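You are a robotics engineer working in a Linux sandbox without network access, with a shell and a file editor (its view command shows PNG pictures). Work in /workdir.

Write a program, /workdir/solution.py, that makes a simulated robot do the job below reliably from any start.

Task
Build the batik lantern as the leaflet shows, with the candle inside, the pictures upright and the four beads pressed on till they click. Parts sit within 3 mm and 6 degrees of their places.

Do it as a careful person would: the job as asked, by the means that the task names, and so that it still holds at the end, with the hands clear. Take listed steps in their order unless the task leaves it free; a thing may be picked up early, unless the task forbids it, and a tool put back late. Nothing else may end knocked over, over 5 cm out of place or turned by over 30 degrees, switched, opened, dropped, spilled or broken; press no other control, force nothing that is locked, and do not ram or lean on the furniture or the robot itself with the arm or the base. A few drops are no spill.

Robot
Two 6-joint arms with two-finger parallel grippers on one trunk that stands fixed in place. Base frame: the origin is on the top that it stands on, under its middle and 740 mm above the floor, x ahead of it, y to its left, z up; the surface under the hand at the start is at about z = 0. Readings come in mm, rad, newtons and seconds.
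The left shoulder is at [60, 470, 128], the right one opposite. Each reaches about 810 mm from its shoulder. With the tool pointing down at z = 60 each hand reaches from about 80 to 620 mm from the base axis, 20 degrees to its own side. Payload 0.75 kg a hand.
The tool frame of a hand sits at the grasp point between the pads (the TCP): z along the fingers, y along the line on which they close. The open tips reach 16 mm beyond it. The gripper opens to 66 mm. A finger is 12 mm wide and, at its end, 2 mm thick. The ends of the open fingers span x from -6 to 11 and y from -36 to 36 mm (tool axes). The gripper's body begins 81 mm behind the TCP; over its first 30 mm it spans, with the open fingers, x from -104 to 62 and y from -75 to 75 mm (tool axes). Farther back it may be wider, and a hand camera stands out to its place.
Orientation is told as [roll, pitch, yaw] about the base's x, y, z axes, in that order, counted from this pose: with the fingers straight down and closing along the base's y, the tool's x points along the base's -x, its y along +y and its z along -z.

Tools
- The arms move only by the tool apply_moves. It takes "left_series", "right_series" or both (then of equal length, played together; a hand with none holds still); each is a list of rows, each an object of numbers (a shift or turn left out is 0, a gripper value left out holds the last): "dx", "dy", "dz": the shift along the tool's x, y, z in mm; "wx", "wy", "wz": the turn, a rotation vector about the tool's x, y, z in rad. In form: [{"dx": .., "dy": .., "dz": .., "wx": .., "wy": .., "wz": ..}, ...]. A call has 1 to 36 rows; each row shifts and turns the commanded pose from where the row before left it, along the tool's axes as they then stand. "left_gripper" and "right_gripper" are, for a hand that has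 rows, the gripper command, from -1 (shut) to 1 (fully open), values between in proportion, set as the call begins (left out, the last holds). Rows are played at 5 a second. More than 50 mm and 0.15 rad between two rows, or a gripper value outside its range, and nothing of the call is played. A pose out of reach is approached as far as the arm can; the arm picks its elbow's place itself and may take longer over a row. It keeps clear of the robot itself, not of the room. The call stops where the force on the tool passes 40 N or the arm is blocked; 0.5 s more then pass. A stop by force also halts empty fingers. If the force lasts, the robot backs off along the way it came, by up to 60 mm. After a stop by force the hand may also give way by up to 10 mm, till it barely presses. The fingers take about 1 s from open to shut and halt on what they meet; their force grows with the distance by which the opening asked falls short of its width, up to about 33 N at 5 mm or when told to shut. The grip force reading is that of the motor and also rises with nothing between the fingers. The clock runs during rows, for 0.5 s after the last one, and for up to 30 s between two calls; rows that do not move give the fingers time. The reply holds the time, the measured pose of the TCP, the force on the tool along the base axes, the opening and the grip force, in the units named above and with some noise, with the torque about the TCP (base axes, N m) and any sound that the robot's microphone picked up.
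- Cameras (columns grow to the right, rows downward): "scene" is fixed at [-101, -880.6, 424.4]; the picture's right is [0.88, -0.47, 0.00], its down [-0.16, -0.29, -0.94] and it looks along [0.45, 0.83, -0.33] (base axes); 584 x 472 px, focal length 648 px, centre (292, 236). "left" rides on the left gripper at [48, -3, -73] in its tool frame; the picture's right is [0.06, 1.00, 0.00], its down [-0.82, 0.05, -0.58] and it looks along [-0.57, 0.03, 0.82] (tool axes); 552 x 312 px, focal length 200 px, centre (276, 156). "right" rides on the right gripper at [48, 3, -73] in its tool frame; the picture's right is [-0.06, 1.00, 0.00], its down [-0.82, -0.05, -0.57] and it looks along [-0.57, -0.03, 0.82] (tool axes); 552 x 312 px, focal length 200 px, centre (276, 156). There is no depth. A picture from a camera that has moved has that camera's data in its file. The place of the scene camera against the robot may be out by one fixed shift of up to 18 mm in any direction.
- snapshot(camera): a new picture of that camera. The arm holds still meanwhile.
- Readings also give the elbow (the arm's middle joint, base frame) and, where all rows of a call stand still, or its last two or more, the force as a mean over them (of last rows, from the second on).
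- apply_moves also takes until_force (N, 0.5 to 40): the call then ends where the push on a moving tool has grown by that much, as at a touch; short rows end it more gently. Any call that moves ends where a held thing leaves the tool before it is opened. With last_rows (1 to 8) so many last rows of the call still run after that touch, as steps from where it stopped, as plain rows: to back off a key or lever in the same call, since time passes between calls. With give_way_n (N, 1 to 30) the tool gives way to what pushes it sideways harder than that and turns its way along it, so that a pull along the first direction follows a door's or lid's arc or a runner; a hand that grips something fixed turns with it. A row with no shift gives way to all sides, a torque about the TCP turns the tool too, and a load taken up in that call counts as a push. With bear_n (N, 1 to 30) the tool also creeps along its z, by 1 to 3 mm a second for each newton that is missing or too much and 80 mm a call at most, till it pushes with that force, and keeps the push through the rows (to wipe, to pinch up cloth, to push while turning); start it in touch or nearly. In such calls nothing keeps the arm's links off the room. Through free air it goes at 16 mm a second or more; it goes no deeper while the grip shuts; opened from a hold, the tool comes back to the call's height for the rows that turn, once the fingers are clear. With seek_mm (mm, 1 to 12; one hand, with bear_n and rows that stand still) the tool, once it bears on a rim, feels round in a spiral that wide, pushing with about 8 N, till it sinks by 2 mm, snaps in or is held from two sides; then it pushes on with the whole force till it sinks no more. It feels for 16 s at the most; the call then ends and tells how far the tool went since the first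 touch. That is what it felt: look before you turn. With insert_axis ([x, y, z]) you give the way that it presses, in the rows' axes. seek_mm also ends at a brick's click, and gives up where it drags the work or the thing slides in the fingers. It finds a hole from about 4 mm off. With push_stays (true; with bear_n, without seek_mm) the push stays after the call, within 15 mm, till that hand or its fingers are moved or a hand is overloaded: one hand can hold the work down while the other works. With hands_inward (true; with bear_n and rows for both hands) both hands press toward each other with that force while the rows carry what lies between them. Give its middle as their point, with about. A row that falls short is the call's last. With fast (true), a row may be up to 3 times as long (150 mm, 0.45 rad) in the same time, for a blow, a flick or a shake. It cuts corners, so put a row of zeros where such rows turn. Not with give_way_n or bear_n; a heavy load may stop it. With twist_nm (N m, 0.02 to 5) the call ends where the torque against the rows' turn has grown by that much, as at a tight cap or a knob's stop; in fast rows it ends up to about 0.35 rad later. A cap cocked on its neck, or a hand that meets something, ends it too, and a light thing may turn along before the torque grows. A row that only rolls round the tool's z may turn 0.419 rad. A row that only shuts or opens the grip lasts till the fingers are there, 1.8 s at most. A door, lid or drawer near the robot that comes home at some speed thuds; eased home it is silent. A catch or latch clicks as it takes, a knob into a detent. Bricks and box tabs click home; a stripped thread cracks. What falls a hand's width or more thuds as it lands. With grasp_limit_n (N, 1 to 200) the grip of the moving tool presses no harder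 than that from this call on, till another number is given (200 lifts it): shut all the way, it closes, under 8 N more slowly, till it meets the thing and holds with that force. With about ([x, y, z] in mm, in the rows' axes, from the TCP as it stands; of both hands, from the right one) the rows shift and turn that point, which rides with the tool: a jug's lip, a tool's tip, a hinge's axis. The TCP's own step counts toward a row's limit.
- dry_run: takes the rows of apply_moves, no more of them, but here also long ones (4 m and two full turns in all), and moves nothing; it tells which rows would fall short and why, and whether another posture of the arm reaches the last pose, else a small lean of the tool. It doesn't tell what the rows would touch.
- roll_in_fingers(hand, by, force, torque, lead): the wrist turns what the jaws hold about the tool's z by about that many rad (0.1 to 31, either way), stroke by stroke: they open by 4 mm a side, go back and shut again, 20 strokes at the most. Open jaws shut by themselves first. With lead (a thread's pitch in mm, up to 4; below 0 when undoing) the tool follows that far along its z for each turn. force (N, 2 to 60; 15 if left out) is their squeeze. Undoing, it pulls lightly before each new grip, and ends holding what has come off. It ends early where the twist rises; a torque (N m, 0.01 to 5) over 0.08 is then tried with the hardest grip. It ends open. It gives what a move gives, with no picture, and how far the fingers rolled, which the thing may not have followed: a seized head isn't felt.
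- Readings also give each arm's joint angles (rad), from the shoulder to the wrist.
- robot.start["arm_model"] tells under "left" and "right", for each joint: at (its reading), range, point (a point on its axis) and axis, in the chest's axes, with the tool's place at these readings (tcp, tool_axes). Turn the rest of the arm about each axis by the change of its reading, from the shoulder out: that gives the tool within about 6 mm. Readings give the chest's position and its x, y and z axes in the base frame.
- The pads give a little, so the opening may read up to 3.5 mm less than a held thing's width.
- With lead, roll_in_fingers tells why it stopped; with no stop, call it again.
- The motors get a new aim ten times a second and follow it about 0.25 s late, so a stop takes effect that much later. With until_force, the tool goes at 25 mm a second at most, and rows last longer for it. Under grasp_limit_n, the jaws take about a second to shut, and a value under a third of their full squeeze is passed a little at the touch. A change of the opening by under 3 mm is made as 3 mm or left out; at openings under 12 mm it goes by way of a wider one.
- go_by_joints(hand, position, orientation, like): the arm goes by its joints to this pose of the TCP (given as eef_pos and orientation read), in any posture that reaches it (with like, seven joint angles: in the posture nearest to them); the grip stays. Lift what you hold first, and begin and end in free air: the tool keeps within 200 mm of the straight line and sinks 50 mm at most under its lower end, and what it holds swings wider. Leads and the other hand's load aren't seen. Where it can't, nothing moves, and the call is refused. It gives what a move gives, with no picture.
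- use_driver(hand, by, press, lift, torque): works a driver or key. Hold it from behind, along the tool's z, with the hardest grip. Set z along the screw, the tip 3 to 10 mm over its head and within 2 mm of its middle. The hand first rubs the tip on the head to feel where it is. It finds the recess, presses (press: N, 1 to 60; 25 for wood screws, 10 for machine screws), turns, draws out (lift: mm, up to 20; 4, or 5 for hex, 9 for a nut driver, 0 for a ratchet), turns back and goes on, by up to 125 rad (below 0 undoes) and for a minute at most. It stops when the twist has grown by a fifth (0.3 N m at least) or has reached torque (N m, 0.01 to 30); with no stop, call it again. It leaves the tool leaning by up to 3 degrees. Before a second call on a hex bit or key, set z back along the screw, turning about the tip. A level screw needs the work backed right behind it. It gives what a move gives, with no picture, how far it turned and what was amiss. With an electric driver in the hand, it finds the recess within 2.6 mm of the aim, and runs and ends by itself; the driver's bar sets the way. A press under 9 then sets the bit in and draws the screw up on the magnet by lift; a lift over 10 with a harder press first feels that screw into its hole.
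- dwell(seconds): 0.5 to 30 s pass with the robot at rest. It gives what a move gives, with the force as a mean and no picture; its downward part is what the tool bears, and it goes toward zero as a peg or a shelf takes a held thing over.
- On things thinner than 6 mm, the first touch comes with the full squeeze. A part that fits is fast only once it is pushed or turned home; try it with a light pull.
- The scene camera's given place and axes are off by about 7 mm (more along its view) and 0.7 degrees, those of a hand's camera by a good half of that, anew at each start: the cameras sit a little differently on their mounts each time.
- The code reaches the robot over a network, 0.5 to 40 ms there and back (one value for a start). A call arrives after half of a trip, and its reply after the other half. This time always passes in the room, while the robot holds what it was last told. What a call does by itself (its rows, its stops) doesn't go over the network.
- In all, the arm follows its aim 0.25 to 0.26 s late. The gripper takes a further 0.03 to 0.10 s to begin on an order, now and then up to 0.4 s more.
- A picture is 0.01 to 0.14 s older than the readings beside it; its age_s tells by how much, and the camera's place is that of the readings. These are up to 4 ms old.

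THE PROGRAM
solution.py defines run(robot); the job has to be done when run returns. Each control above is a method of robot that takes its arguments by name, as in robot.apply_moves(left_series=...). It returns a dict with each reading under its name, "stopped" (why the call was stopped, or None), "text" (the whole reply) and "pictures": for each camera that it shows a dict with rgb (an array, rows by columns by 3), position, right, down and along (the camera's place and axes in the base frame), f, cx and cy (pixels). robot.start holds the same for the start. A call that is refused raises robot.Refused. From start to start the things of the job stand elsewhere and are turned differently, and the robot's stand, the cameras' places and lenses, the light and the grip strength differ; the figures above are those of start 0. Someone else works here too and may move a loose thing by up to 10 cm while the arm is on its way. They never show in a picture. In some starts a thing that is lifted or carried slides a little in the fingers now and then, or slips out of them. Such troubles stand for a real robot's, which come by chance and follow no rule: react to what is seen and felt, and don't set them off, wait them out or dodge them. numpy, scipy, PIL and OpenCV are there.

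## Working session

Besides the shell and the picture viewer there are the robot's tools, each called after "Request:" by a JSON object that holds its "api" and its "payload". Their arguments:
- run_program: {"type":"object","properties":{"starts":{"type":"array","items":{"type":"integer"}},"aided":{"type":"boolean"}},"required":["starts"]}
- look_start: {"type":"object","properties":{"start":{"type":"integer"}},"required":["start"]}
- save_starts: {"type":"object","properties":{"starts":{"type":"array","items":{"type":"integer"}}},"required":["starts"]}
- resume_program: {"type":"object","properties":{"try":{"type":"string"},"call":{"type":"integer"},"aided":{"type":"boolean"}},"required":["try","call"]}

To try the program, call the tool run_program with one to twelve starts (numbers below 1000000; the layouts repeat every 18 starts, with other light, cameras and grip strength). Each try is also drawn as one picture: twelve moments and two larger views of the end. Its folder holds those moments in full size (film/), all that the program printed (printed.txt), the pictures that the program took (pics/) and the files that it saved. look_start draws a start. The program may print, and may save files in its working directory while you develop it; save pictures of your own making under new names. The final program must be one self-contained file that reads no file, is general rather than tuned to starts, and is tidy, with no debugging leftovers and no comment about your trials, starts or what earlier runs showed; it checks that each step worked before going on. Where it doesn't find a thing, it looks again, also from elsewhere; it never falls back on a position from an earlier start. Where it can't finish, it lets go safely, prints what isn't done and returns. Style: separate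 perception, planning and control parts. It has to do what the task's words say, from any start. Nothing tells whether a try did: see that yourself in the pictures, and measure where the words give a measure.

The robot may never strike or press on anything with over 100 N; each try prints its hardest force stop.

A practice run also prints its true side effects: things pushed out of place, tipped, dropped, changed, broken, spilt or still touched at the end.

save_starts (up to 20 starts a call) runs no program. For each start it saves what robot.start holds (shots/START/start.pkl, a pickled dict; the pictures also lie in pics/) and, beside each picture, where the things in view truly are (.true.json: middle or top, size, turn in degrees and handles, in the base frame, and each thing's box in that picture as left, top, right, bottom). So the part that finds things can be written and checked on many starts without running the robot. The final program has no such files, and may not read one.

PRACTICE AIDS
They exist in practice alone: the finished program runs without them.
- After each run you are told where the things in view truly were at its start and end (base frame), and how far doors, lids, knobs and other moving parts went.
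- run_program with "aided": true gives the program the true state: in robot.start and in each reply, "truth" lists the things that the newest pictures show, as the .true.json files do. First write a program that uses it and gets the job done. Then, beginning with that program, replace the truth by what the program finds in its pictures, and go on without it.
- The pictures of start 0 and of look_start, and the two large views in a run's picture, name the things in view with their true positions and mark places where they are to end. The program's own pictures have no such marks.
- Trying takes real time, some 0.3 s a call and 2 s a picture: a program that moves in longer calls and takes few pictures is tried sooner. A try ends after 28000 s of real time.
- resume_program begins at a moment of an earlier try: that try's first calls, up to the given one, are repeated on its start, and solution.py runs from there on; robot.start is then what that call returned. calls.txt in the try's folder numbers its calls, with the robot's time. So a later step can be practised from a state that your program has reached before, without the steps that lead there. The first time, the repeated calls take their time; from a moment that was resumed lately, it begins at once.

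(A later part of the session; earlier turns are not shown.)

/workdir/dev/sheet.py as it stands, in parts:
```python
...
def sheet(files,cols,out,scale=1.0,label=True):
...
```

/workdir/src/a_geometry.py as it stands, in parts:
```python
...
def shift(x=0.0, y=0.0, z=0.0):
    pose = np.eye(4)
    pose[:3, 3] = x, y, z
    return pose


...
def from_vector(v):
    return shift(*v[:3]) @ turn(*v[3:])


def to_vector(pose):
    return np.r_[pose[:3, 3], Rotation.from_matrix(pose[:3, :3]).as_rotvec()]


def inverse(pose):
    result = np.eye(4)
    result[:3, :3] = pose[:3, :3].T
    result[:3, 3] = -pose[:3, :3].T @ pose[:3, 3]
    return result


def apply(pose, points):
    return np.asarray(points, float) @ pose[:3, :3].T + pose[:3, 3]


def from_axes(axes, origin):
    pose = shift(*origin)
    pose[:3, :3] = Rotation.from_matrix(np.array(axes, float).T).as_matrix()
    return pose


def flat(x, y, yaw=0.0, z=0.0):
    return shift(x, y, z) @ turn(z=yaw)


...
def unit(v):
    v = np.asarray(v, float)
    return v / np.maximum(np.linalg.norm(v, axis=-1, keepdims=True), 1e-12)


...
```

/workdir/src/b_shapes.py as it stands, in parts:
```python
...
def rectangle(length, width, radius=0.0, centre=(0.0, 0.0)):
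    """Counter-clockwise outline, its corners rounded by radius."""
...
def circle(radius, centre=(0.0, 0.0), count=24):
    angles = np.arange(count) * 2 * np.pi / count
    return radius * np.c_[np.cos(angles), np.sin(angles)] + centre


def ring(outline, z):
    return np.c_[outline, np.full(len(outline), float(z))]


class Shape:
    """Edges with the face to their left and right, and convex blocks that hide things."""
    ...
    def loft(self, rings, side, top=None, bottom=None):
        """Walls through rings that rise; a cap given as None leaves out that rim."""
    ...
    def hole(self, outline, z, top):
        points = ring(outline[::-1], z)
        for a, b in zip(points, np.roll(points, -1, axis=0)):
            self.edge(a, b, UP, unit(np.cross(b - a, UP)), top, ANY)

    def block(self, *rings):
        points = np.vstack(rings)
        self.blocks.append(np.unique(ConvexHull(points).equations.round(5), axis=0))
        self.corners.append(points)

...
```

View /workdir/v/a.png

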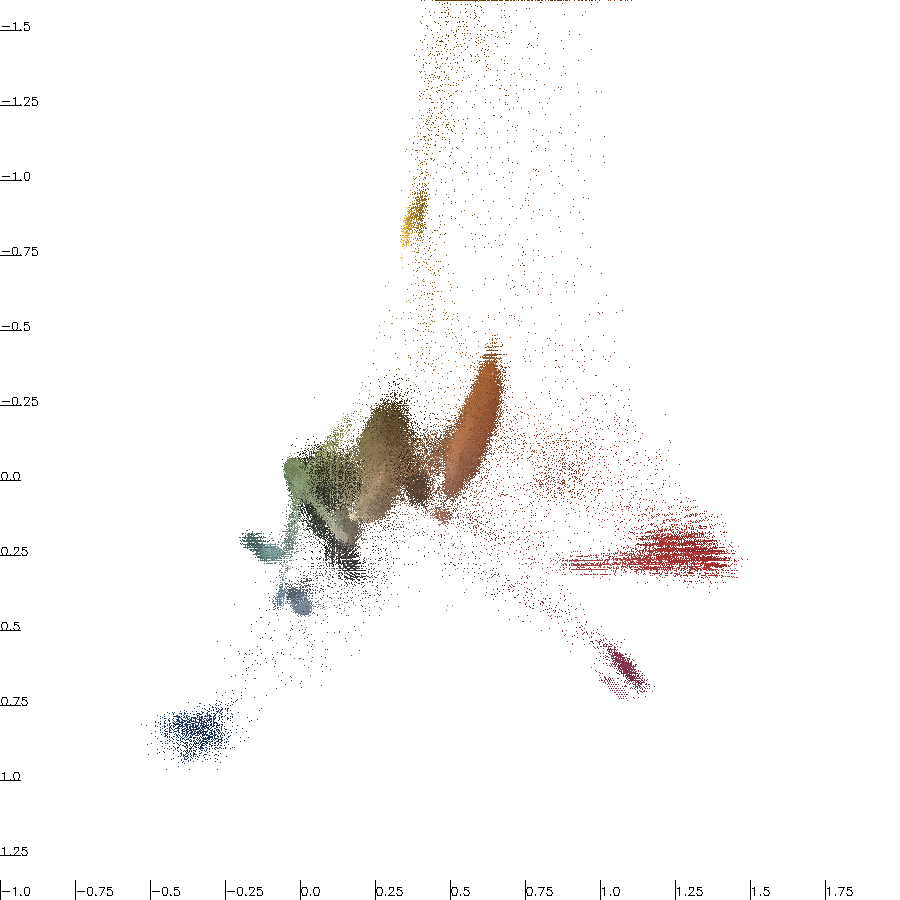

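```bash
cd /workdir; cat > src/d_fit.py <<'E'

# ======================================================================================
# Perception, part 2: pictures, and the fit of shapes to them
# ======================================================================================

# Mean and spread of log(R/G), log(B/G) and log(G), each taken against the green of the table.
COLOURS = {
    TABLE: ((0.0, 0.0, -0.1), (0.04, 0.04, 0.35)),
    ORANGE: ((0.58, -0.15, -0.45), (0.07, 0.14, 0.3)),
    BURNT: ((0.36, -0.04, -1.4), (0.12, 0.14, 0.45)),
    WOOD: ((0.27, -0.12, -0.5), (0.055, 0.09, 0.35)),
    END_GRAIN: ((0.26, 0.02, -0.05), (0.045, 0.07, 0.28)),
    PLY: ((0.24, 0.08, 0.0), (0.045, 0.06, 0.3)),
    RED: ((1.15, 0.26, -1.1), (0.2, 0.09, 0.5)),
    YELLOW: ((0.38, -0.85, -0.2), (0.08, 0.25, 0.5)),
    CREAM: ((0.17, 0.08, 0.0), (0.045, 0.08, 0.45)),
    PINK: ((1.05, 0.62, -1.2), (0.15, 0.12, 0.4)),
    BLUE: ((-0.33, 0.82, -1.0), (0.15, 0.15, 0.4)),
    BLACK: ((0.1, 0.1, -1.7), (0.11, 0.16, 0.45)),
}
COLOUR_MEAN = np.array([(0, 0, 0)] + [COLOURS[k][0] for k in sorted(COLOURS)], np.float32)
COLOUR_SPREAD = np.array([(1e3, 1e3, 1e3)] + [COLOURS[k][1] for k in sorted(COLOURS)], np.float32)
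TABLE_GREEN = (143.0, 160.0, 121.0)
SAMPLE_STEP = 2.5
EDGE_NOISE = 0.5


class Body:
    """A rigid thing; its pose is local to the parent that carries it, if it has one."""

    def __init__(self, name, shape=None, local=None, parent=None):
        self.name, self.shape, self.parent = name, shape, parent
        self.local = np.eye(4) if local is None else local

    @property
    def pose(self):
        return self.local if self.parent is None else self.parent.pose @ self.local

    @pose.setter
    def pose(self, pose):
        self.local = pose if self.parent is None else inverse(self.parent.pose) @ pose

    @property
    def place(self):
        return self.pose[:3, 3]

    def attach(self, parent):
        pose = self.pose
        self.parent = parent
        self.pose = pose

    def chain(self):
        return [self] + (self.parent.chain() if self.parent else [])


def table_colour(rgb):
    """The colour of the table, as the commonest greenish one, or None if none shows."""
    pixels = rgb[::2, ::2].reshape(-1, 3) + 2.0
    red, blue = np.log(pixels[:, 0] / pixels[:, 1]), np.log(pixels[:, 2] / pixels[:, 1])
    green = (red < -0.02) & (red > -0.3) & (blue < -0.15) & (blue > -0.45) & (pixels[:, 1] > 70)
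    return np.median(pixels[green], axis=0) if green.sum() > 300 else None


class View:
    """One picture, with the body that stands for its camera."""

    def __init__(self, picture, camera):
        self.camera = camera
        self.focal = picture["f"]
        self.centre = np.array([picture["cx"], picture["cy"]]) - 0.5
        self.size = np.array(picture["rgb"].shape[1::-1])
        green = table_colour(picture["rgb"])
        green = TABLE_GREEN if green is None else green
        self.image = ((picture["rgb"] + 2.0) / green).astype(np.float32)
        self.colour = self.features(cv2.GaussianBlur(self.image, (0, 0), 0.6))

    @staticmethod
    def features(image):
        log = np.log(np.maximum(image, 0.01))
        return np.stack([log[..., 0] - log[..., 1], log[..., 2] - log[..., 1], log[..., 1]], axis=-1)

    def likeness(self, stuff):
        """For each pixel, from 0 to 1, how well it matches a material."""
        distance = (((self.colour - COLOUR_MEAN[stuff]) / COLOUR_SPREAD[stuff]) ** 2).sum(-1)
        return 1 / (1 + (distance / 8) ** 3)

    def pixels(self, in_camera):
        return self.focal * in_camera[..., :2] / np.maximum(in_camera[..., 2:], 1.0) + self.centre

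    def project(self, points):
        return self.pixels(apply(inverse(self.camera.pose), points))

    def inside(self, pixels, margin=0.0):
        return np.all((pixels >= margin) & (pixels <= self.size - 1 - margin), axis=-1)

    def on_level(self, pixels, height):
        """Where the rays through pixels meet a level plane."""
        pixels = np.asarray(pixels, float)
        rays = np.concatenate([(pixels - self.centre) / self.focal, np.ones(pixels.shape[:-1] + (1,))], -1)
        rays = rays @ self.camera.pose[:3, :3].T
        eye = self.camera.place
        return eye + rays * (height - eye[2]) / np.minimum(rays[..., 2:], -1e-3)


def hidden(points, eye, bodies, owner=None, margin=0.008):
    """Which points have a block between them and the eye; others' blocks grow by an angle."""
    result = np.zeros(len(points), bool)
    for body in bodies:
        to_body = inverse(body.pose)
        start = apply(to_body, eye)
        rays = apply(to_body, points) - start
        ways = unit(rays)
        for planes, corners in zip(body.shape.blocks, body.shape.corners):
            middle = (corners.min(0) + corners.max(0)) / 2 - start
            radius = np.linalg.norm(np.ptp(corners, axis=0)) / 2 + 5
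            near = np.flatnonzero(~result & (middle @ middle - (ways @ middle) ** 2 < radius ** 2))
            if not len(near):
                continue
            grow = -0.3 if body is owner else margin * np.linalg.norm(middle)
            height = planes[:, :3] @ start + planes[:, 3] - grow
            slope = rays[near] @ planes[:, :3].T
            crossing = -height / np.where(np.abs(slope) < 1e-9, 1e-9, slope)
            enter = np.where(slope < 0, crossing, 0).max(1)
            leave = np.where(slope >= 0, crossing, 1).min(1)
            result[near] = enter < np.minimum(leave, 1)
    return result


def edge_samples(view, body, obstacles):
    """Visible points on a body's edges: local place, pixel, normal, and material on each side."""
    edges = body.shape.edges
    to_camera = inverse(view.camera.pose) @ body.pose
    eye = inverse(to_camera)[:3, 3]
    sight = unit(eye - (edges[:, 0:3] + edges[:, 3:6]) / 2)
    facing = np.c_[(sight * edges[:, 6:9]).sum(1), (sight * edges[:, 9:12]).sum(1)]
    front = facing > 0
    shown = np.where(edges[:, 14] > 0, front.any(1), front[:, 0] != front[:, 1])
    a, b = apply(to_camera, edges[:, 0:3]), apply(to_camera, edges[:, 3:6])
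    shown &= (a[:, 2] > 10) & (b[:, 2] > 10)
    edges, a, b = edges[shown], a[shown], b[shown]
    stuff = np.where(facing[shown] > 0.06, edges[:, 12:14], ANY).astype(int)
    line = view.pixels(b) - view.pixels(a)
    length = np.minimum(np.linalg.norm(line, axis=1), 800)
    counts = np.diff(np.round(np.cumsum(np.r_[0, length]) / SAMPLE_STEP)).astype(int)
    index = np.repeat(np.arange(len(edges)), counts)
    share = (np.arange(len(index)) - np.repeat(np.cumsum(counts) - counts, counts) + 0.5) / counts[index]
    share = share * a[index, 2] / (share * a[index, 2] + (1 - share) * b[index, 2])
    points = edges[index, 0:3] + share[:, None] * (edges[index, 3:6] - edges[index, 0:3])
    pixels = view.pixels(apply(to_camera, points))
    keep = view.inside(pixels, 3)
    keep[keep] = ~hidden(apply(body.pose, points[keep]), view.camera.place, obstacles, body)
    normals = unit(line[index][:, ::-1] * (-1, 1))
    return points[keep], pixels[keep], normals[keep], stuff[index][keep]


def find_edges(view, pixels, normals, stuff, reach):
    """Offset along each normal to the step in colour that fits best, and trust in it."""
    side = 4
    steps = np.arange(-int(2 * reach) - side, int(2 * reach) + side + 1) / 2
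    along = normals[:, ::-1] * (1, -1)
    grid = (pixels[:, None] + steps[:, None] * normals[:, None]).astype(np.float32)
    profile = sum(cv2.remap(view.image, grid + np.float32(k * along[:, None]), None, cv2.INTER_CUBIC,
                            borderMode=cv2.BORDER_REPLICATE) for k in (-1.0, 0.0, 1.0)) / 3
    colour = view.features(profile)
    change = profile[:, 2:] - profile[:, :-2]
    change = (change[:, 2:] + 2 * change[:, 1:-1] + change[:, :-2]) / 4
    grey = change.mean(-1)
    strength = np.sqrt(grey ** 2 + 3 * ((change - grey[..., None]) ** 2).sum(-1))
    before, middle, after = strength[:, 1:-3], strength[:, 2:-2], strength[:, 3:-1]
    misfit = 0
    for k, beside in enumerate((colour[:, :-2 * side], colour[:, 2 * side:])):
        mean, spread = COLOUR_MEAN[stuff[:, k], None], COLOUR_SPREAD[stuff[:, k], None]
        misfit = misfit + (((beside - mean) / spread) ** 2).sum(-1)
    trust = (middle >= before) * (middle > after) * np.clip(middle / 0.05 - 0.4, 0, 1) / (1 + (misfit / 14) ** 3)
    offsets = steps[side:-side]
    best = np.argmax(trust * np.sqrt(np.minimum(middle, 0.25)) * np.exp(-(offsets / reach) ** 2), axis=1)
    rows = np.arange(len(best))
    before, middle, after = before[rows, best], middle[rows, best], after[rows, best]
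    fraction = np.clip(0.5 * (after - before) / np.maximum(2 * middle - before - after, 1e-6), -1, 1)
    return offsets[best] + fraction / 2, trust[rows, best]


class Match:
    """Points on a body's edges and the lines in one view on which they were found."""

    def __init__(self, view, body, obstacles, reach):
        self.view, self.body = view, body
        self.points, pixels, self.normals, stuff = edge_samples(view, body, obstacles)
        offsets, self.trust = np.zeros((2, 0))
        if len(pixels):
            offsets, self.trust = find_edges(view, pixels, self.normals, stuff, reach)
        self.found = (pixels * self.normals).sum(1) + offsets

    def errors(self):
        return self.found - (self.view.project(apply(self.body.pose, self.points)) * self.normals).sum(1)

    def slopes(self, moving):
        """How the projected points shift along their normals as each moving body shifts and turns."""
        world = apply(self.body.pose, self.points)
        camera = self.view.camera.pose
        seen = apply(inverse(camera), world)
        pull = np.c_[self.normals, -(self.normals * seen[:, :2]).sum(1) / seen[:, 2]]
        pull = pull * self.view.focal / seen[:, 2:] @ camera[:3, :3].T
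        result = np.zeros((len(world), 6 * len(moving)))
        for k, body in enumerate(moving):
            sign = (body in self.body.chain()) - (body in self.view.camera.chain())
            if sign:
                local = pull @ body.pose[:3, :3]
                result[:, 6 * k:6 * k + 6] = sign * np.c_[local, np.cross(apply(inverse(body.pose), world), local)]
        return result

    def support(self):
        return float((self.trust * (np.abs(self.errors()) < 0.9)).sum())


def spread(side, height=None, tilt=0.0, yaw=0.0):
    """How far a pose may be off, in mm and degrees, along its own axes."""
    return np.array([side, side, side if height is None else height, tilt * DEG, tilt * DEG, yaw * DEG])


class Fit:
    """Moves the free bodies, each within its spread, till the bodies' edges lie on those in the views."""

    def __init__(self, views, bodies, free, obstacles, reaches=(6, 4, 2.5, 2), priors=None):
        self.moving = list(free)
        self.priors = [(priors or {}).get(body, body.local) for body in self.moving]
        self.stiffness = np.concatenate([np.maximum(free[b], 1e-6) for b in self.moving]) ** -2.0
        for reach in reaches:
            self.matches = [Match(view, body, obstacles, reach) for view in views for body in bodies]
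            for width in (reach / 2, reach / 3, reach / 4):
                self.step(max(width, 0.5))

    def step(self, width):
        drift = np.concatenate([to_vector(inverse(p) @ b.local) for p, b in zip(self.priors, self.moving)])
        self.information = np.diag(self.stiffness)
        pull = -self.stiffness * drift
        for match in self.matches:
            errors, slopes = match.errors(), match.slopes(self.moving)
            weights = match.trust / (1 + (errors / width) ** 2) / max(width, EDGE_NOISE) ** 2
            self.information = self.information + slopes.T @ (weights[:, None] * slopes)
            pull = pull + slopes.T @ (weights * errors)
        for body, change in zip(self.moving, np.linalg.solve(self.information, pull).reshape(-1, 6)):
            body.local = body.local @ from_vector(change)

    def count(self, body, view=None):
        return sum(len(m.points) for m in self.matches if m.body is body and view in (None, m.view))

    def support(self, body, view=None):
        return sum(m.support() for m in self.matches if m.body is body and view in (None, m.view))

    def quality(self, body, view=None):
        """The share of a body's visible edges that was found where it should be."""
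        return self.support(body, view) / (self.count(body, view) + 5)
E
cat > dev/load.py <<'E'
"""loads src/*.py into one namespace"""
import glob,sys,os,pickle
_g=globals()
for _f in sorted(glob.glob('/workdir/src/*.py')):
    exec(compile(open(_f).read(),_f,'exec'),_g)
np.set_printoptions(precision=2,suppress=True,linewidth=200)
def cam_pose(p): return from_axes([p['right'],p['down'],p['along']],p['position'])
def read_pose(r,h):
    T=shift(*r[h+'_eef_pos']);T[:3,:3]=Rotation.from_euler('xyz',r[h+'_orientation']).as_matrix();return T@TOOL_DOWN
def draw(view,matches,scale=3,crop=None,rgb=None):
    im=(np.clip(view.image*np.array(TABLE_GREEN),0,255)).astype(np.uint8)[...,::-1]
    im=cv2.resize(im,None,fx=scale,fy=scale,interpolation=cv2.INTER_CUBIC)
    for m in matches:
        if m.view is not view or not len(m.points):continue
        px=view.project(apply(m.body.pose,m.points));e=m.errors()
        for p,ee,t in zip(px,e,m.trust):
            c=(0,255,0) if t>0.4 and abs(ee)<0.9 else (0,0,255) if t>0.4 else (255,0,255)
            cv2.circle(im,tuple(np.round(((p+0.5)*scale-0.5)*16).astype(int)),14,c,-1,cv2.LINE_AA,4)
    if crop: im=im[crop[1]*scale:crop[3]*scale,crop[0]*scale:crop[2]*scale]
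    return im
E
cat > dev/t1.py <<'E'
from load import *
def base_shape(S=124,r=8,sp=42,so=21,pr=20,H=18):
    s=Shape();o=rectangle(S,S,r)
    s.loft([ring(o,0),ring(o,H)],BURNT,ORANGE,BURNT)
    for i,j in itertools.product((1,-1),repeat=2): s.hole(rectangle(so,so,0,(i*sp,j*sp)),H,ORANGE)
    s.hole(circle(pr,count=32),H,ORANGE)
    s.block(ring(rectangle(S,S,r),0),ring(rectangle(S,S,r),H))
    return s
def coarse(view,cam,base):
    # move the camera so the orange blob matches
    L=view.likeness(ORANGE);L=cv2.GaussianBlur(L,(0,0),1.5)
    g=np.array([(x,y,18) for x in np.arange(-70,71,7) for y in np.arange(-70,71,7)],float)
    ins=(abs(g[:,:2]).max(1)<62)&(np.hypot(g[:,0],g[:,1])>20)&(abs(abs(g[:,:2])-42).max(1)>10.5)
    best=(-1e9,)
    P0=base.pose
    for dx,dy,a in itertools.product(range(-30,31,4),range(-30,31,4),(-6,-3,0,3,6)):
        T=P0@flat(dx,dy,a*DEG);px=view.project(apply(T,g));ok=view.inside(px);p=px[ok].round().astype(int)
        sc=((L[p[:,1],p[:,0]]-0.3)*np.where(ins[ok],1,-1)).sum()
        if sc>best[0]:best=(sc,T)
    cam.local=P0@inverse(best[1])@cam.local
if __name__=='__main__':
    L=pickle.load(open('../runs/005_start9/log.pkl','rb'))
    out=[];data=[]
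    for i,(n,k,r) in enumerate(L):
        if n=='snapshot' and i in(33,35,37,39,41,43):
            p=r['pictures']['right'];cam=Body('cam',None,cam_pose(p));v=View(p,cam)
            base=Body('base',base_shape(),flat(215,-64,26*DEG))
            coarse(v,cam,base)
            f=Fit([v],[base],{cam:spread(20,20,5,5)},[base],(10,8,6,4,2.5,2))
            e=f.matches[0].errors();t=f.matches[0].trust
            d=to_vector(inverse(cam_pose(p))@cam.pose)
            print(i,f.quality(base),f.count(base),np.sqrt(np.average(np.minimum(e**2,1),weights=t)),d[:3],d[3:]/DEG)
            out.append(draw(v,f.matches,2,(100,0,552,200)));data.append(f.matches[0])
    from sheet import sheet
    sheet(out,2,'../v/a.png')
E
cd dev; python3 t1.py
```

```text
33 0.980046490045983 249 0.2915941532004331 [-3.73  3.28 -4.77] [-0.74 -1.    1.66]
35 0.7899710457279997 419 0.536190124169254 [-2.54  0.87 -6.3 ] [-1.18 -0.84  1.12]
37 0.7359409019595287 422 0.5684358830194031 [-3.63  1.77 -5.39] [-1.09 -0.54  1.31]
39 0.7531202810781973 427 0.5347454073165173 [-0.58  1.97 -5.38] [-1.33 -1.76  0.55]
41 0.981160670851243 264 0.3136909108895977 [-3.81  3.83 -4.52] [-0.59 -0.97  1.66]
43 0.6916865014569936 306 0.38137121176171185 [-1.75  4.72 -7.2 ] [-0.59 -1.36  1.47]
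```

View /workdir/v/a.png

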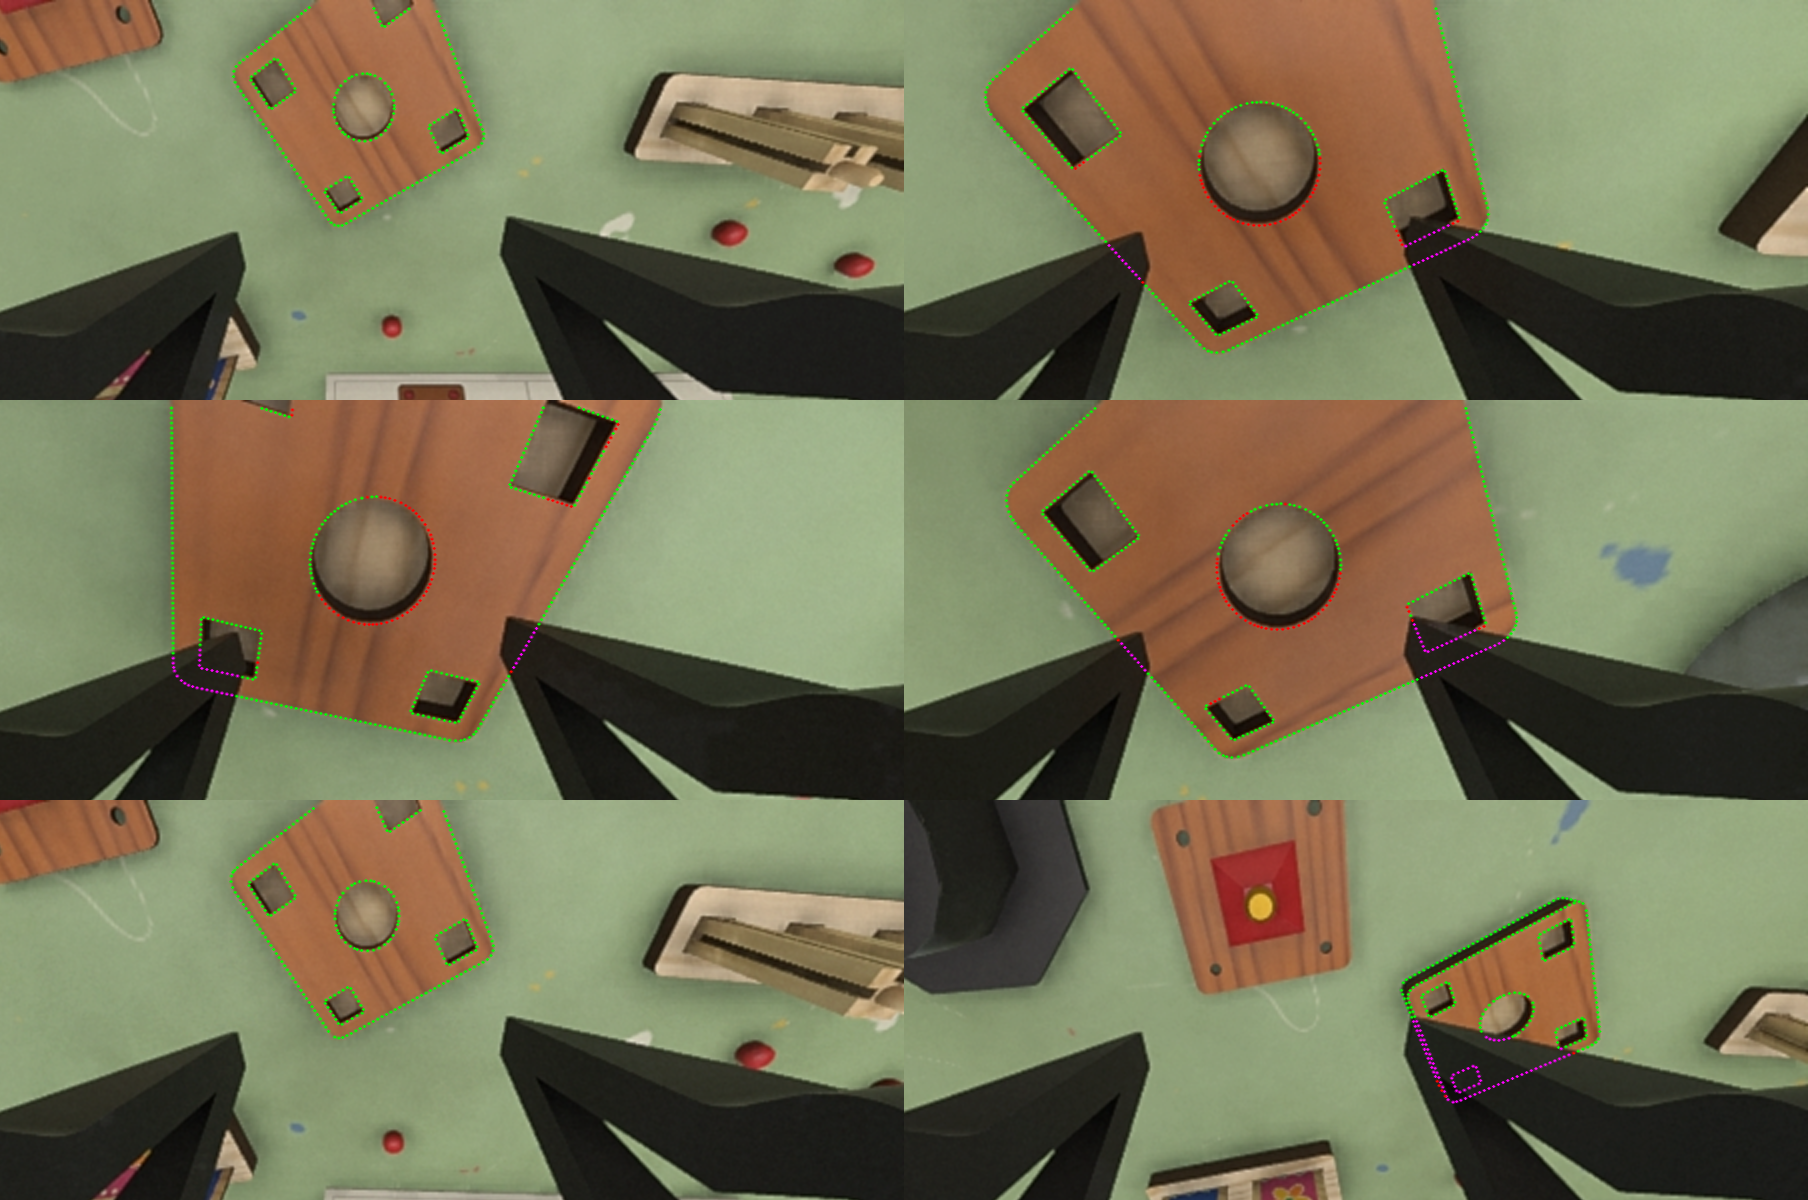

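```bash
cd /workdir/dev; cat > calib.py <<'E'
from load import *
def locate(shape,pts):
    E=shape.edges;a=E[:,0:3];d=E[:,3:6]-a
    t=np.clip(((pts[:,None]-a)*d).sum(-1)/(d*d).sum(-1),0,1)
    dist=np.linalg.norm(a+t[...,None]*d-pts[:,None],axis=-1);i=dist.argmin(1)
    return i,t[np.arange(len(i)),i]
def at(shape,i,t):
    E=shape.edges;return E[i,0:3]+t[:,None]*(E[i,3:6]-E[i,0:3])
def calib(params,builders,sets,iters=5,lens=False,reach=2.5,fixed=(),verbose=True):
    """builders: name->fn(params)->Shape ; sets: list of (views,bodies,free,obstacles)"""
    names=[n for n in params if n not in fixed]
    pri=[{b:b.local.copy() for b in s[2]} for s in sets]
    for it in range(iters):
        shapes={n:f(params) for n,f in builders.items()}
        pert=[{n:f({**params,k:params[k]+0.01}) for n,f in builders.items()} for k in names]
        N=len(names)+2*lens;H=np.eye(N)*1.0;g=np.zeros(N);fits=[];ee=[];tt=[]
        for (views,bodies,free,obst),pr in zip(sets,pri):
            for b in list(bodies)+list(obst):
                if b.name in shapes:b.shape=shapes[b.name]
            f=Fit(views,bodies,free,obst,(reach,reach),pr);fits.append(f)
            A=[];B=[];e=[];w=[]
            for m in f.matches:
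                if not len(m.points):continue
                er=m.errors();J=np.zeros((len(er),N));px=m.view.project(apply(m.body.pose,m.points))
                if m.body.name in shapes:
                    i,t=locate(m.body.shape,m.points)
                    for k in range(len(names)):
                        J[:,k]=((m.view.project(apply(m.body.pose,at(pert[k][m.body.name],i,t)))-px)*m.normals).sum(1)/0.01
                if lens:
                    c=(px-m.view.centre);J[:,-2]=(c*m.normals).sum(1)/100;J[:,-1]=(c*m.normals).sum(1)*(c**2).sum(1)/m.view.focal**2/100
                A.append(J);B.append(m.slopes(f.moving));e.append(er);w.append(m.trust/(1+(er/0.7)**2)/0.25);ee.append(er);tt.append(m.trust)
            A=np.vstack(A);B=np.vstack(B);e=np.concatenate(e);w=np.concatenate(w)
            BB=B.T@(w[:,None]*B)+np.diag(f.stiffness);AB=A.T@(w[:,None]*B)
            drift=np.concatenate([to_vector(inverse(p)@b.local) for p,b in zip(f.priors,f.moving)])
            H+=A.T@(w[:,None]*A)-AB@np.linalg.solve(BB,AB.T);g+=A.T@(w*e)-AB@np.linalg.solve(BB,B.T@(w*e)-f.stiffness*drift)
        d=np.linalg.solve(H,g);sd=np.sqrt(np.diag(np.linalg.inv(H)))
        for k,n in enumerate(names):params[n]+=d[k]
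        ee=np.concatenate(ee);tt=np.concatenate(tt)
        if verbose and it in(0,iters-1):print('rms %.3f'%np.sqrt(np.average(np.minimum(ee**2,1),weights=tt)),' '.join(f'{n}={params[n]:.2f}({s:.2f})' for n,s in zip(names,sd)),('lens%',d[-2:],sd[-2:]) if lens else '')
    return fits
E
cat > t2.py <<'E'
from calib import *
from t1 import *
L=pickle.load(open('../runs/005_start9/log.pkl','rb'))
sets=[]
def mk(p,T):
    cam=Body('cam',None,cam_pose(p));v=View(p,cam)
    base=Body('base',base_shape(),T);coarse(v,cam,base)
    f=Fit([v],[base],{cam:spread(20,20,5,5)},[base],(10,8,6,4,2.5,2))
    return ([v],[base],{cam:spread(20,20,5,5)},[base]),f
for i in (33,35,37,39,41,43): sets.append(mk(L[i][2]['pictures']['right'],flat(215,-64,26*DEG))[0])
P=dict(S=124,r=8,sp=42,so=21,pr=20,H=18)
calib(P,{'base':lambda p:base_shape(**p)},sets,fixed=('S',),lens=True)
import json
allsets=[]
for s in range(18):
  st=pickle.load(open(f'../shots/{s}/start.pkl','rb'))
  for h in('left','right'):
    b=[t for t in json.load(open(f'../shots/{s}/pics/000_{h}.true.json'))['things'] if t['name']=='lantern base']
    if not b or 'box' not in b[0]:continue
    b=b[0];S,f=mk(st['pictures'][h],flat(*b['centre'][:2],b['yaw']*DEG))
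    if f.count(S[1][0])<200:continue
    d=to_vector(inverse(cam_pose(st['pictures'][h]))@S[0][0].camera.pose)
    print(s,h,round(f.quality(S[1][0]),2),f.count(S[1][0]),d[:3],d[3:]/DEG,end=' ')
    calib(dict(P),{'base':lambda p:base_shape(**p)},[S],fixed=('S','r','H'),iters=1);allsets.append(S)
calib(P,{'base':lambda p:base_shape(**p)},allsets,fixed=('S',),lens=True)
E
python3 t2.py
```

```text
rms 0.475 r=8.50(0.17) sp=41.94(0.02) so=20.20(0.04) pr=19.39(0.04) H=16.72(0.38) ('lens%', array([0.01, 0.03]), array([0.42, 0.25]))
rms 0.152 r=8.52(0.16) sp=41.94(0.02) so=20.16(0.03) pr=19.34(0.02) H=16.43(0.35) ('lens%', array([-0.13, -0.1 ]), array([0.39, 0.22]))
0 left 0.87 291 [ 0.89  5.63 -3.47] [ 2.49  1.1  -1.75] rms 0.208 sp=41.96(0.11) so=19.96(0.20) pr=19.21(0.16) 
0 right 0.71 349 [ 2.4   0.97 -2.09] [-0.2  -1.96 -0.2 ] rms 0.163 sp=41.91(0.09) so=20.00(0.17) pr=19.24(0.13) 
5 left 0.91 258 [1.91 3.53 1.3 ] [-1.91  2.67  0.96] rms 0.164 sp=41.98(0.12) so=19.71(0.21) pr=19.24(0.17) 
5 right 0.74 290 [ 8.24 -2.51 -3.92] [-1.13  0.64 -0.71] rms 0.237 sp=42.02(0.10) so=19.80(0.18) pr=19.28(0.18) 
7 left 0.56 321 [-4.42 13.23 -2.25] [ 2.41  5.01 -2.14] rms 0.210 sp=41.92(0.12) so=19.80(0.19) pr=19.02(0.19) 
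7 right 0.9 360 [ 3.52 -3.3   3.09] [-3.72  0.19 -1.68] rms 0.184 sp=41.91(0.08) so=19.87(0.14) pr=19.17(0.12) 
8 left 0.92 215 [-5.57  6.08 -9.13] [-0.41  0.32 -0.4 ] rms 0.263 sp=41.94(0.09) so=19.88(0.16) pr=19.22(0.14) 
10 left 0.86 312 [-2.91  2.36 -3.66] [-0.24 -0.33  1.24] rms 0.345 sp=41.94(0.07) so=19.85(0.12) pr=19.21(0.10) 
10 right 0.98 330 [ 0.23  5.52 -4.85] [ 0.92 -0.26  2.46] rms 0.136 sp=41.95(0.08) so=20.21(0.14) pr=19.26(0.12) 
13 left 0.77 333 [ 5.65 -0.98 -0.68] [ 0.14 -4.03  3.89] rms 0.134 sp=41.94(0.09) so=20.07(0.16) pr=19.31(0.12) 
13 right 0.9 314 [-5.66 -0.12 -4.52] [1.55 2.86 0.93] rms 0.156 sp=41.91(0.07) so=20.13(0.13) pr=19.33(0.10) 
14 left 0.49 299 [-7.17 -1.08 -4.93] [ 0.28 -0.04 -1.54] rms 0.235 sp=41.95(0.15) so=19.92(0.25) pr=19.36(0.39) 
14 right 0.7 345 [1.85 5.29 5.44] [-1.66  2.92 -2.  ] rms 0.175 sp=41.92(0.09) so=20.00(0.16) pr=19.31(0.19) 
15 left 0.91 275 [ 0.03  3.81 -1.91] [ 2.2   1.42 -1.92] rms 0.084 sp=41.95(0.10) so=20.15(0.17) pr=19.36(0.13) 
15 right 0.89 241 [ 3.19  1.54 -3.68] [-0.1   1.14 -0.99] rms 0.247 sp=41.91(0.09) so=20.11(0.15) pr=19.35(0.10) 
rms 0.204 r=8.73(0.15) sp=41.93(0.02) so=19.97(0.04) pr=19.25(0.03) H=16.37(0.16) ('lens%', array([-0.54, -0.37]), array([0.56, 0.19]))
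rms 0.200 r=8.75(0.15) sp=41.92(0.02) so=19.95(0.04) pr=19.24(0.03) H=16.37(0.16) ('lens%', array([-0.57, -0.39]), array([0.56, 0.19]))
```

```bash
cd /workdir/dev; python3 - <<'E'
import re
s=open('../src/d_fit.py').read()
old=s[s.index("    before, middle, after = before[rows, best]"):s.index("class Match")]
new='''    light = np.maximum(profile, 0) ** GAMMA
    window = light[rows[:, None], best[:, None] + np.arange(2 * side + 1)]
    step = window[:, -2:].mean(1) - window[:, :2].mean(1)
    step = step.mean(-1, keepdims=True) + 3 * (step - step.mean(-1, keepdims=True))
    slope = np.maximum((np.diff(window, axis=1) * step[:, None]).sum(-1), 0) + 1e-9
    places = np.arange(2 * side) / 2 - (side - 0.5) / 2
    middle = np.zeros(len(best))
    for _ in range(4):
        weights = slope * np.exp(-0.5 * ((places - middle[:, None]) / SIG) ** 2)
        middle = (weights * places).sum(1) / weights.sum(1)
    return offsets[best] + middle, trust[rows, best]


'''
open('../src/d_fit.py','w').write(s.replace(old,new).replace("EDGE_NOISE = 0.5","EDGE_NOISE = 0.5\nGAMMA = 2.2\nSIG = 1.0"))
E
cat > t3.py <<'E'
import load
from calib import *
from t1 import *
import json
L=pickle.load(open('../runs/005_start9/log.pkl','rb'))
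sets=[]
def mk(p,T):
    cam=Body('cam',None,cam_pose(p));v=View(p,cam)
    base=Body('base',base_shape(),T);coarse(v,cam,base)
    f=Fit([v],[base],{cam:spread(20,20,5,5)},[base],(10,8,6,4,2.5,2))
    return ([v],[base],{cam:spread(20,20,5,5)},[base]),f
for i in (33,35,37,39,41,43): sets.append(mk(L[i][2]['pictures']['right'],flat(215,-64,26*DEG))[0])
allsets=[]
for s,h in [(0,'left'),(0,'right'),(5,'left'),(7,'right'),(10,'left'),(10,'right'),(13,'left'),(13,'right'),(15,'left'),(15,'right')]:
    st=pickle.load(open(f'../shots/{s}/start.pkl','rb'))
    b=[t for t in json.load(open(f'../shots/{s}/pics/000_{h}.true.json'))['things'] if t['name']=='lantern base'][0]
    allsets.append(mk(st['pictures'][h],flat(*b['centre'][:2],b['yaw']*DEG))[0])
for g,sg in((1,1),(1.5,1),(2.2,1),(2.2,1.5),(2.2,0.7)):
    load.GAMMA=g;load.SIG=sg;print(g,sg)
    P=dict(S=124,r=8.5,sp=42,so=20.3,pr=19.4,H=18)
    calib(P,{'base':lambda p:base_shape(**p)},sets[1:4],fixed=('S',),iters=2)
    calib(P,{'base':lambda p:base_shape(**p)},allsets,fixed=('S',),iters=2)
E
python3 t3.py
```

```text
1 1
rms 0.165 r=8.44(0.17) sp=41.95(0.02) so=20.18(0.04) pr=19.35(0.02) H=18.00(1.00) 
rms 0.148 r=8.41(0.17) sp=41.95(0.02) so=20.18(0.04) pr=19.35(0.02) H=18.00(1.00) 
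rms 0.208 r=8.60(0.18) sp=41.94(0.03) so=20.02(0.05) pr=19.27(0.04) H=16.66(0.17) 
rms 0.191 r=8.62(0.18) sp=41.94(0.03) so=20.00(0.05) pr=19.26(0.04) H=16.54(0.16) 
1.5 1
rms 0.142 r=8.43(0.17) sp=41.95(0.02) so=20.28(0.04) pr=19.40(0.02) H=18.00(1.00) 
rms 0.136 r=8.42(0.17) sp=41.95(0.02) so=20.29(0.04) pr=19.40(0.02) H=18.00(1.00) 
rms 0.198 r=8.52(0.19) sp=41.96(0.03) so=20.20(0.05) pr=19.35(0.04) H=17.31(0.16) 
rms 0.190 r=8.51(0.18) sp=41.97(0.03) so=20.20(0.05) pr=19.35(0.04) H=17.25(0.16) 
2.2 1
rms 0.151 r=8.41(0.17) sp=41.95(0.02) so=20.41(0.04) pr=19.45(0.02) H=18.00(1.00) 
rms 0.130 r=8.39(0.17) sp=41.95(0.02) so=20.42(0.03) pr=19.45(0.02) H=18.00(1.00) 
rms 0.217 r=8.39(0.19) sp=42.00(0.03) so=20.45(0.05) pr=19.46(0.04) H=18.10(0.16) 
rms 0.206 r=8.41(0.19) sp=42.00(0.03) so=20.45(0.05) pr=19.46(0.04) H=18.15(0.16) 
2.2 1.5
rms 0.145 r=8.42(0.17) sp=41.96(0.02) so=20.40(0.04) pr=19.45(0.02) H=18.00(1.00) 
rms 0.132 r=8.39(0.17) sp=41.95(0.02) so=20.41(0.03) pr=19.45(0.02) H=18.00(1.00) 
rms 0.213 r=8.42(0.19) sp=42.00(0.03) so=20.43(0.05) pr=19.47(0.04) H=18.07(0.16) 
rms 0.205 r=8.42(0.19) sp=42.01(0.03) so=20.43(0.05) pr=19.47(0.04) H=18.09(0.16) 
2.2 0.7
rms 0.156 r=8.42(0.17) sp=41.94(0.02) so=20.41(0.04) pr=19.45(0.02) H=18.00(1.00) 
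rms 0.132 r=8.38(0.17) sp=41.94(0.02) so=20.42(0.03) pr=19.45(0.02) H=18.00(1.00) 
rms 0.217 r=8.37(0.19) sp=41.99(0.03) so=20.44(0.05) pr=19.45(0.04) H=18.12(0.16) 
rms 0.214 r=8.37(0.19) sp=41.99(0.03) so=20.44(0.05) pr=19.44(0.04) H=18.13(0.16) 
```

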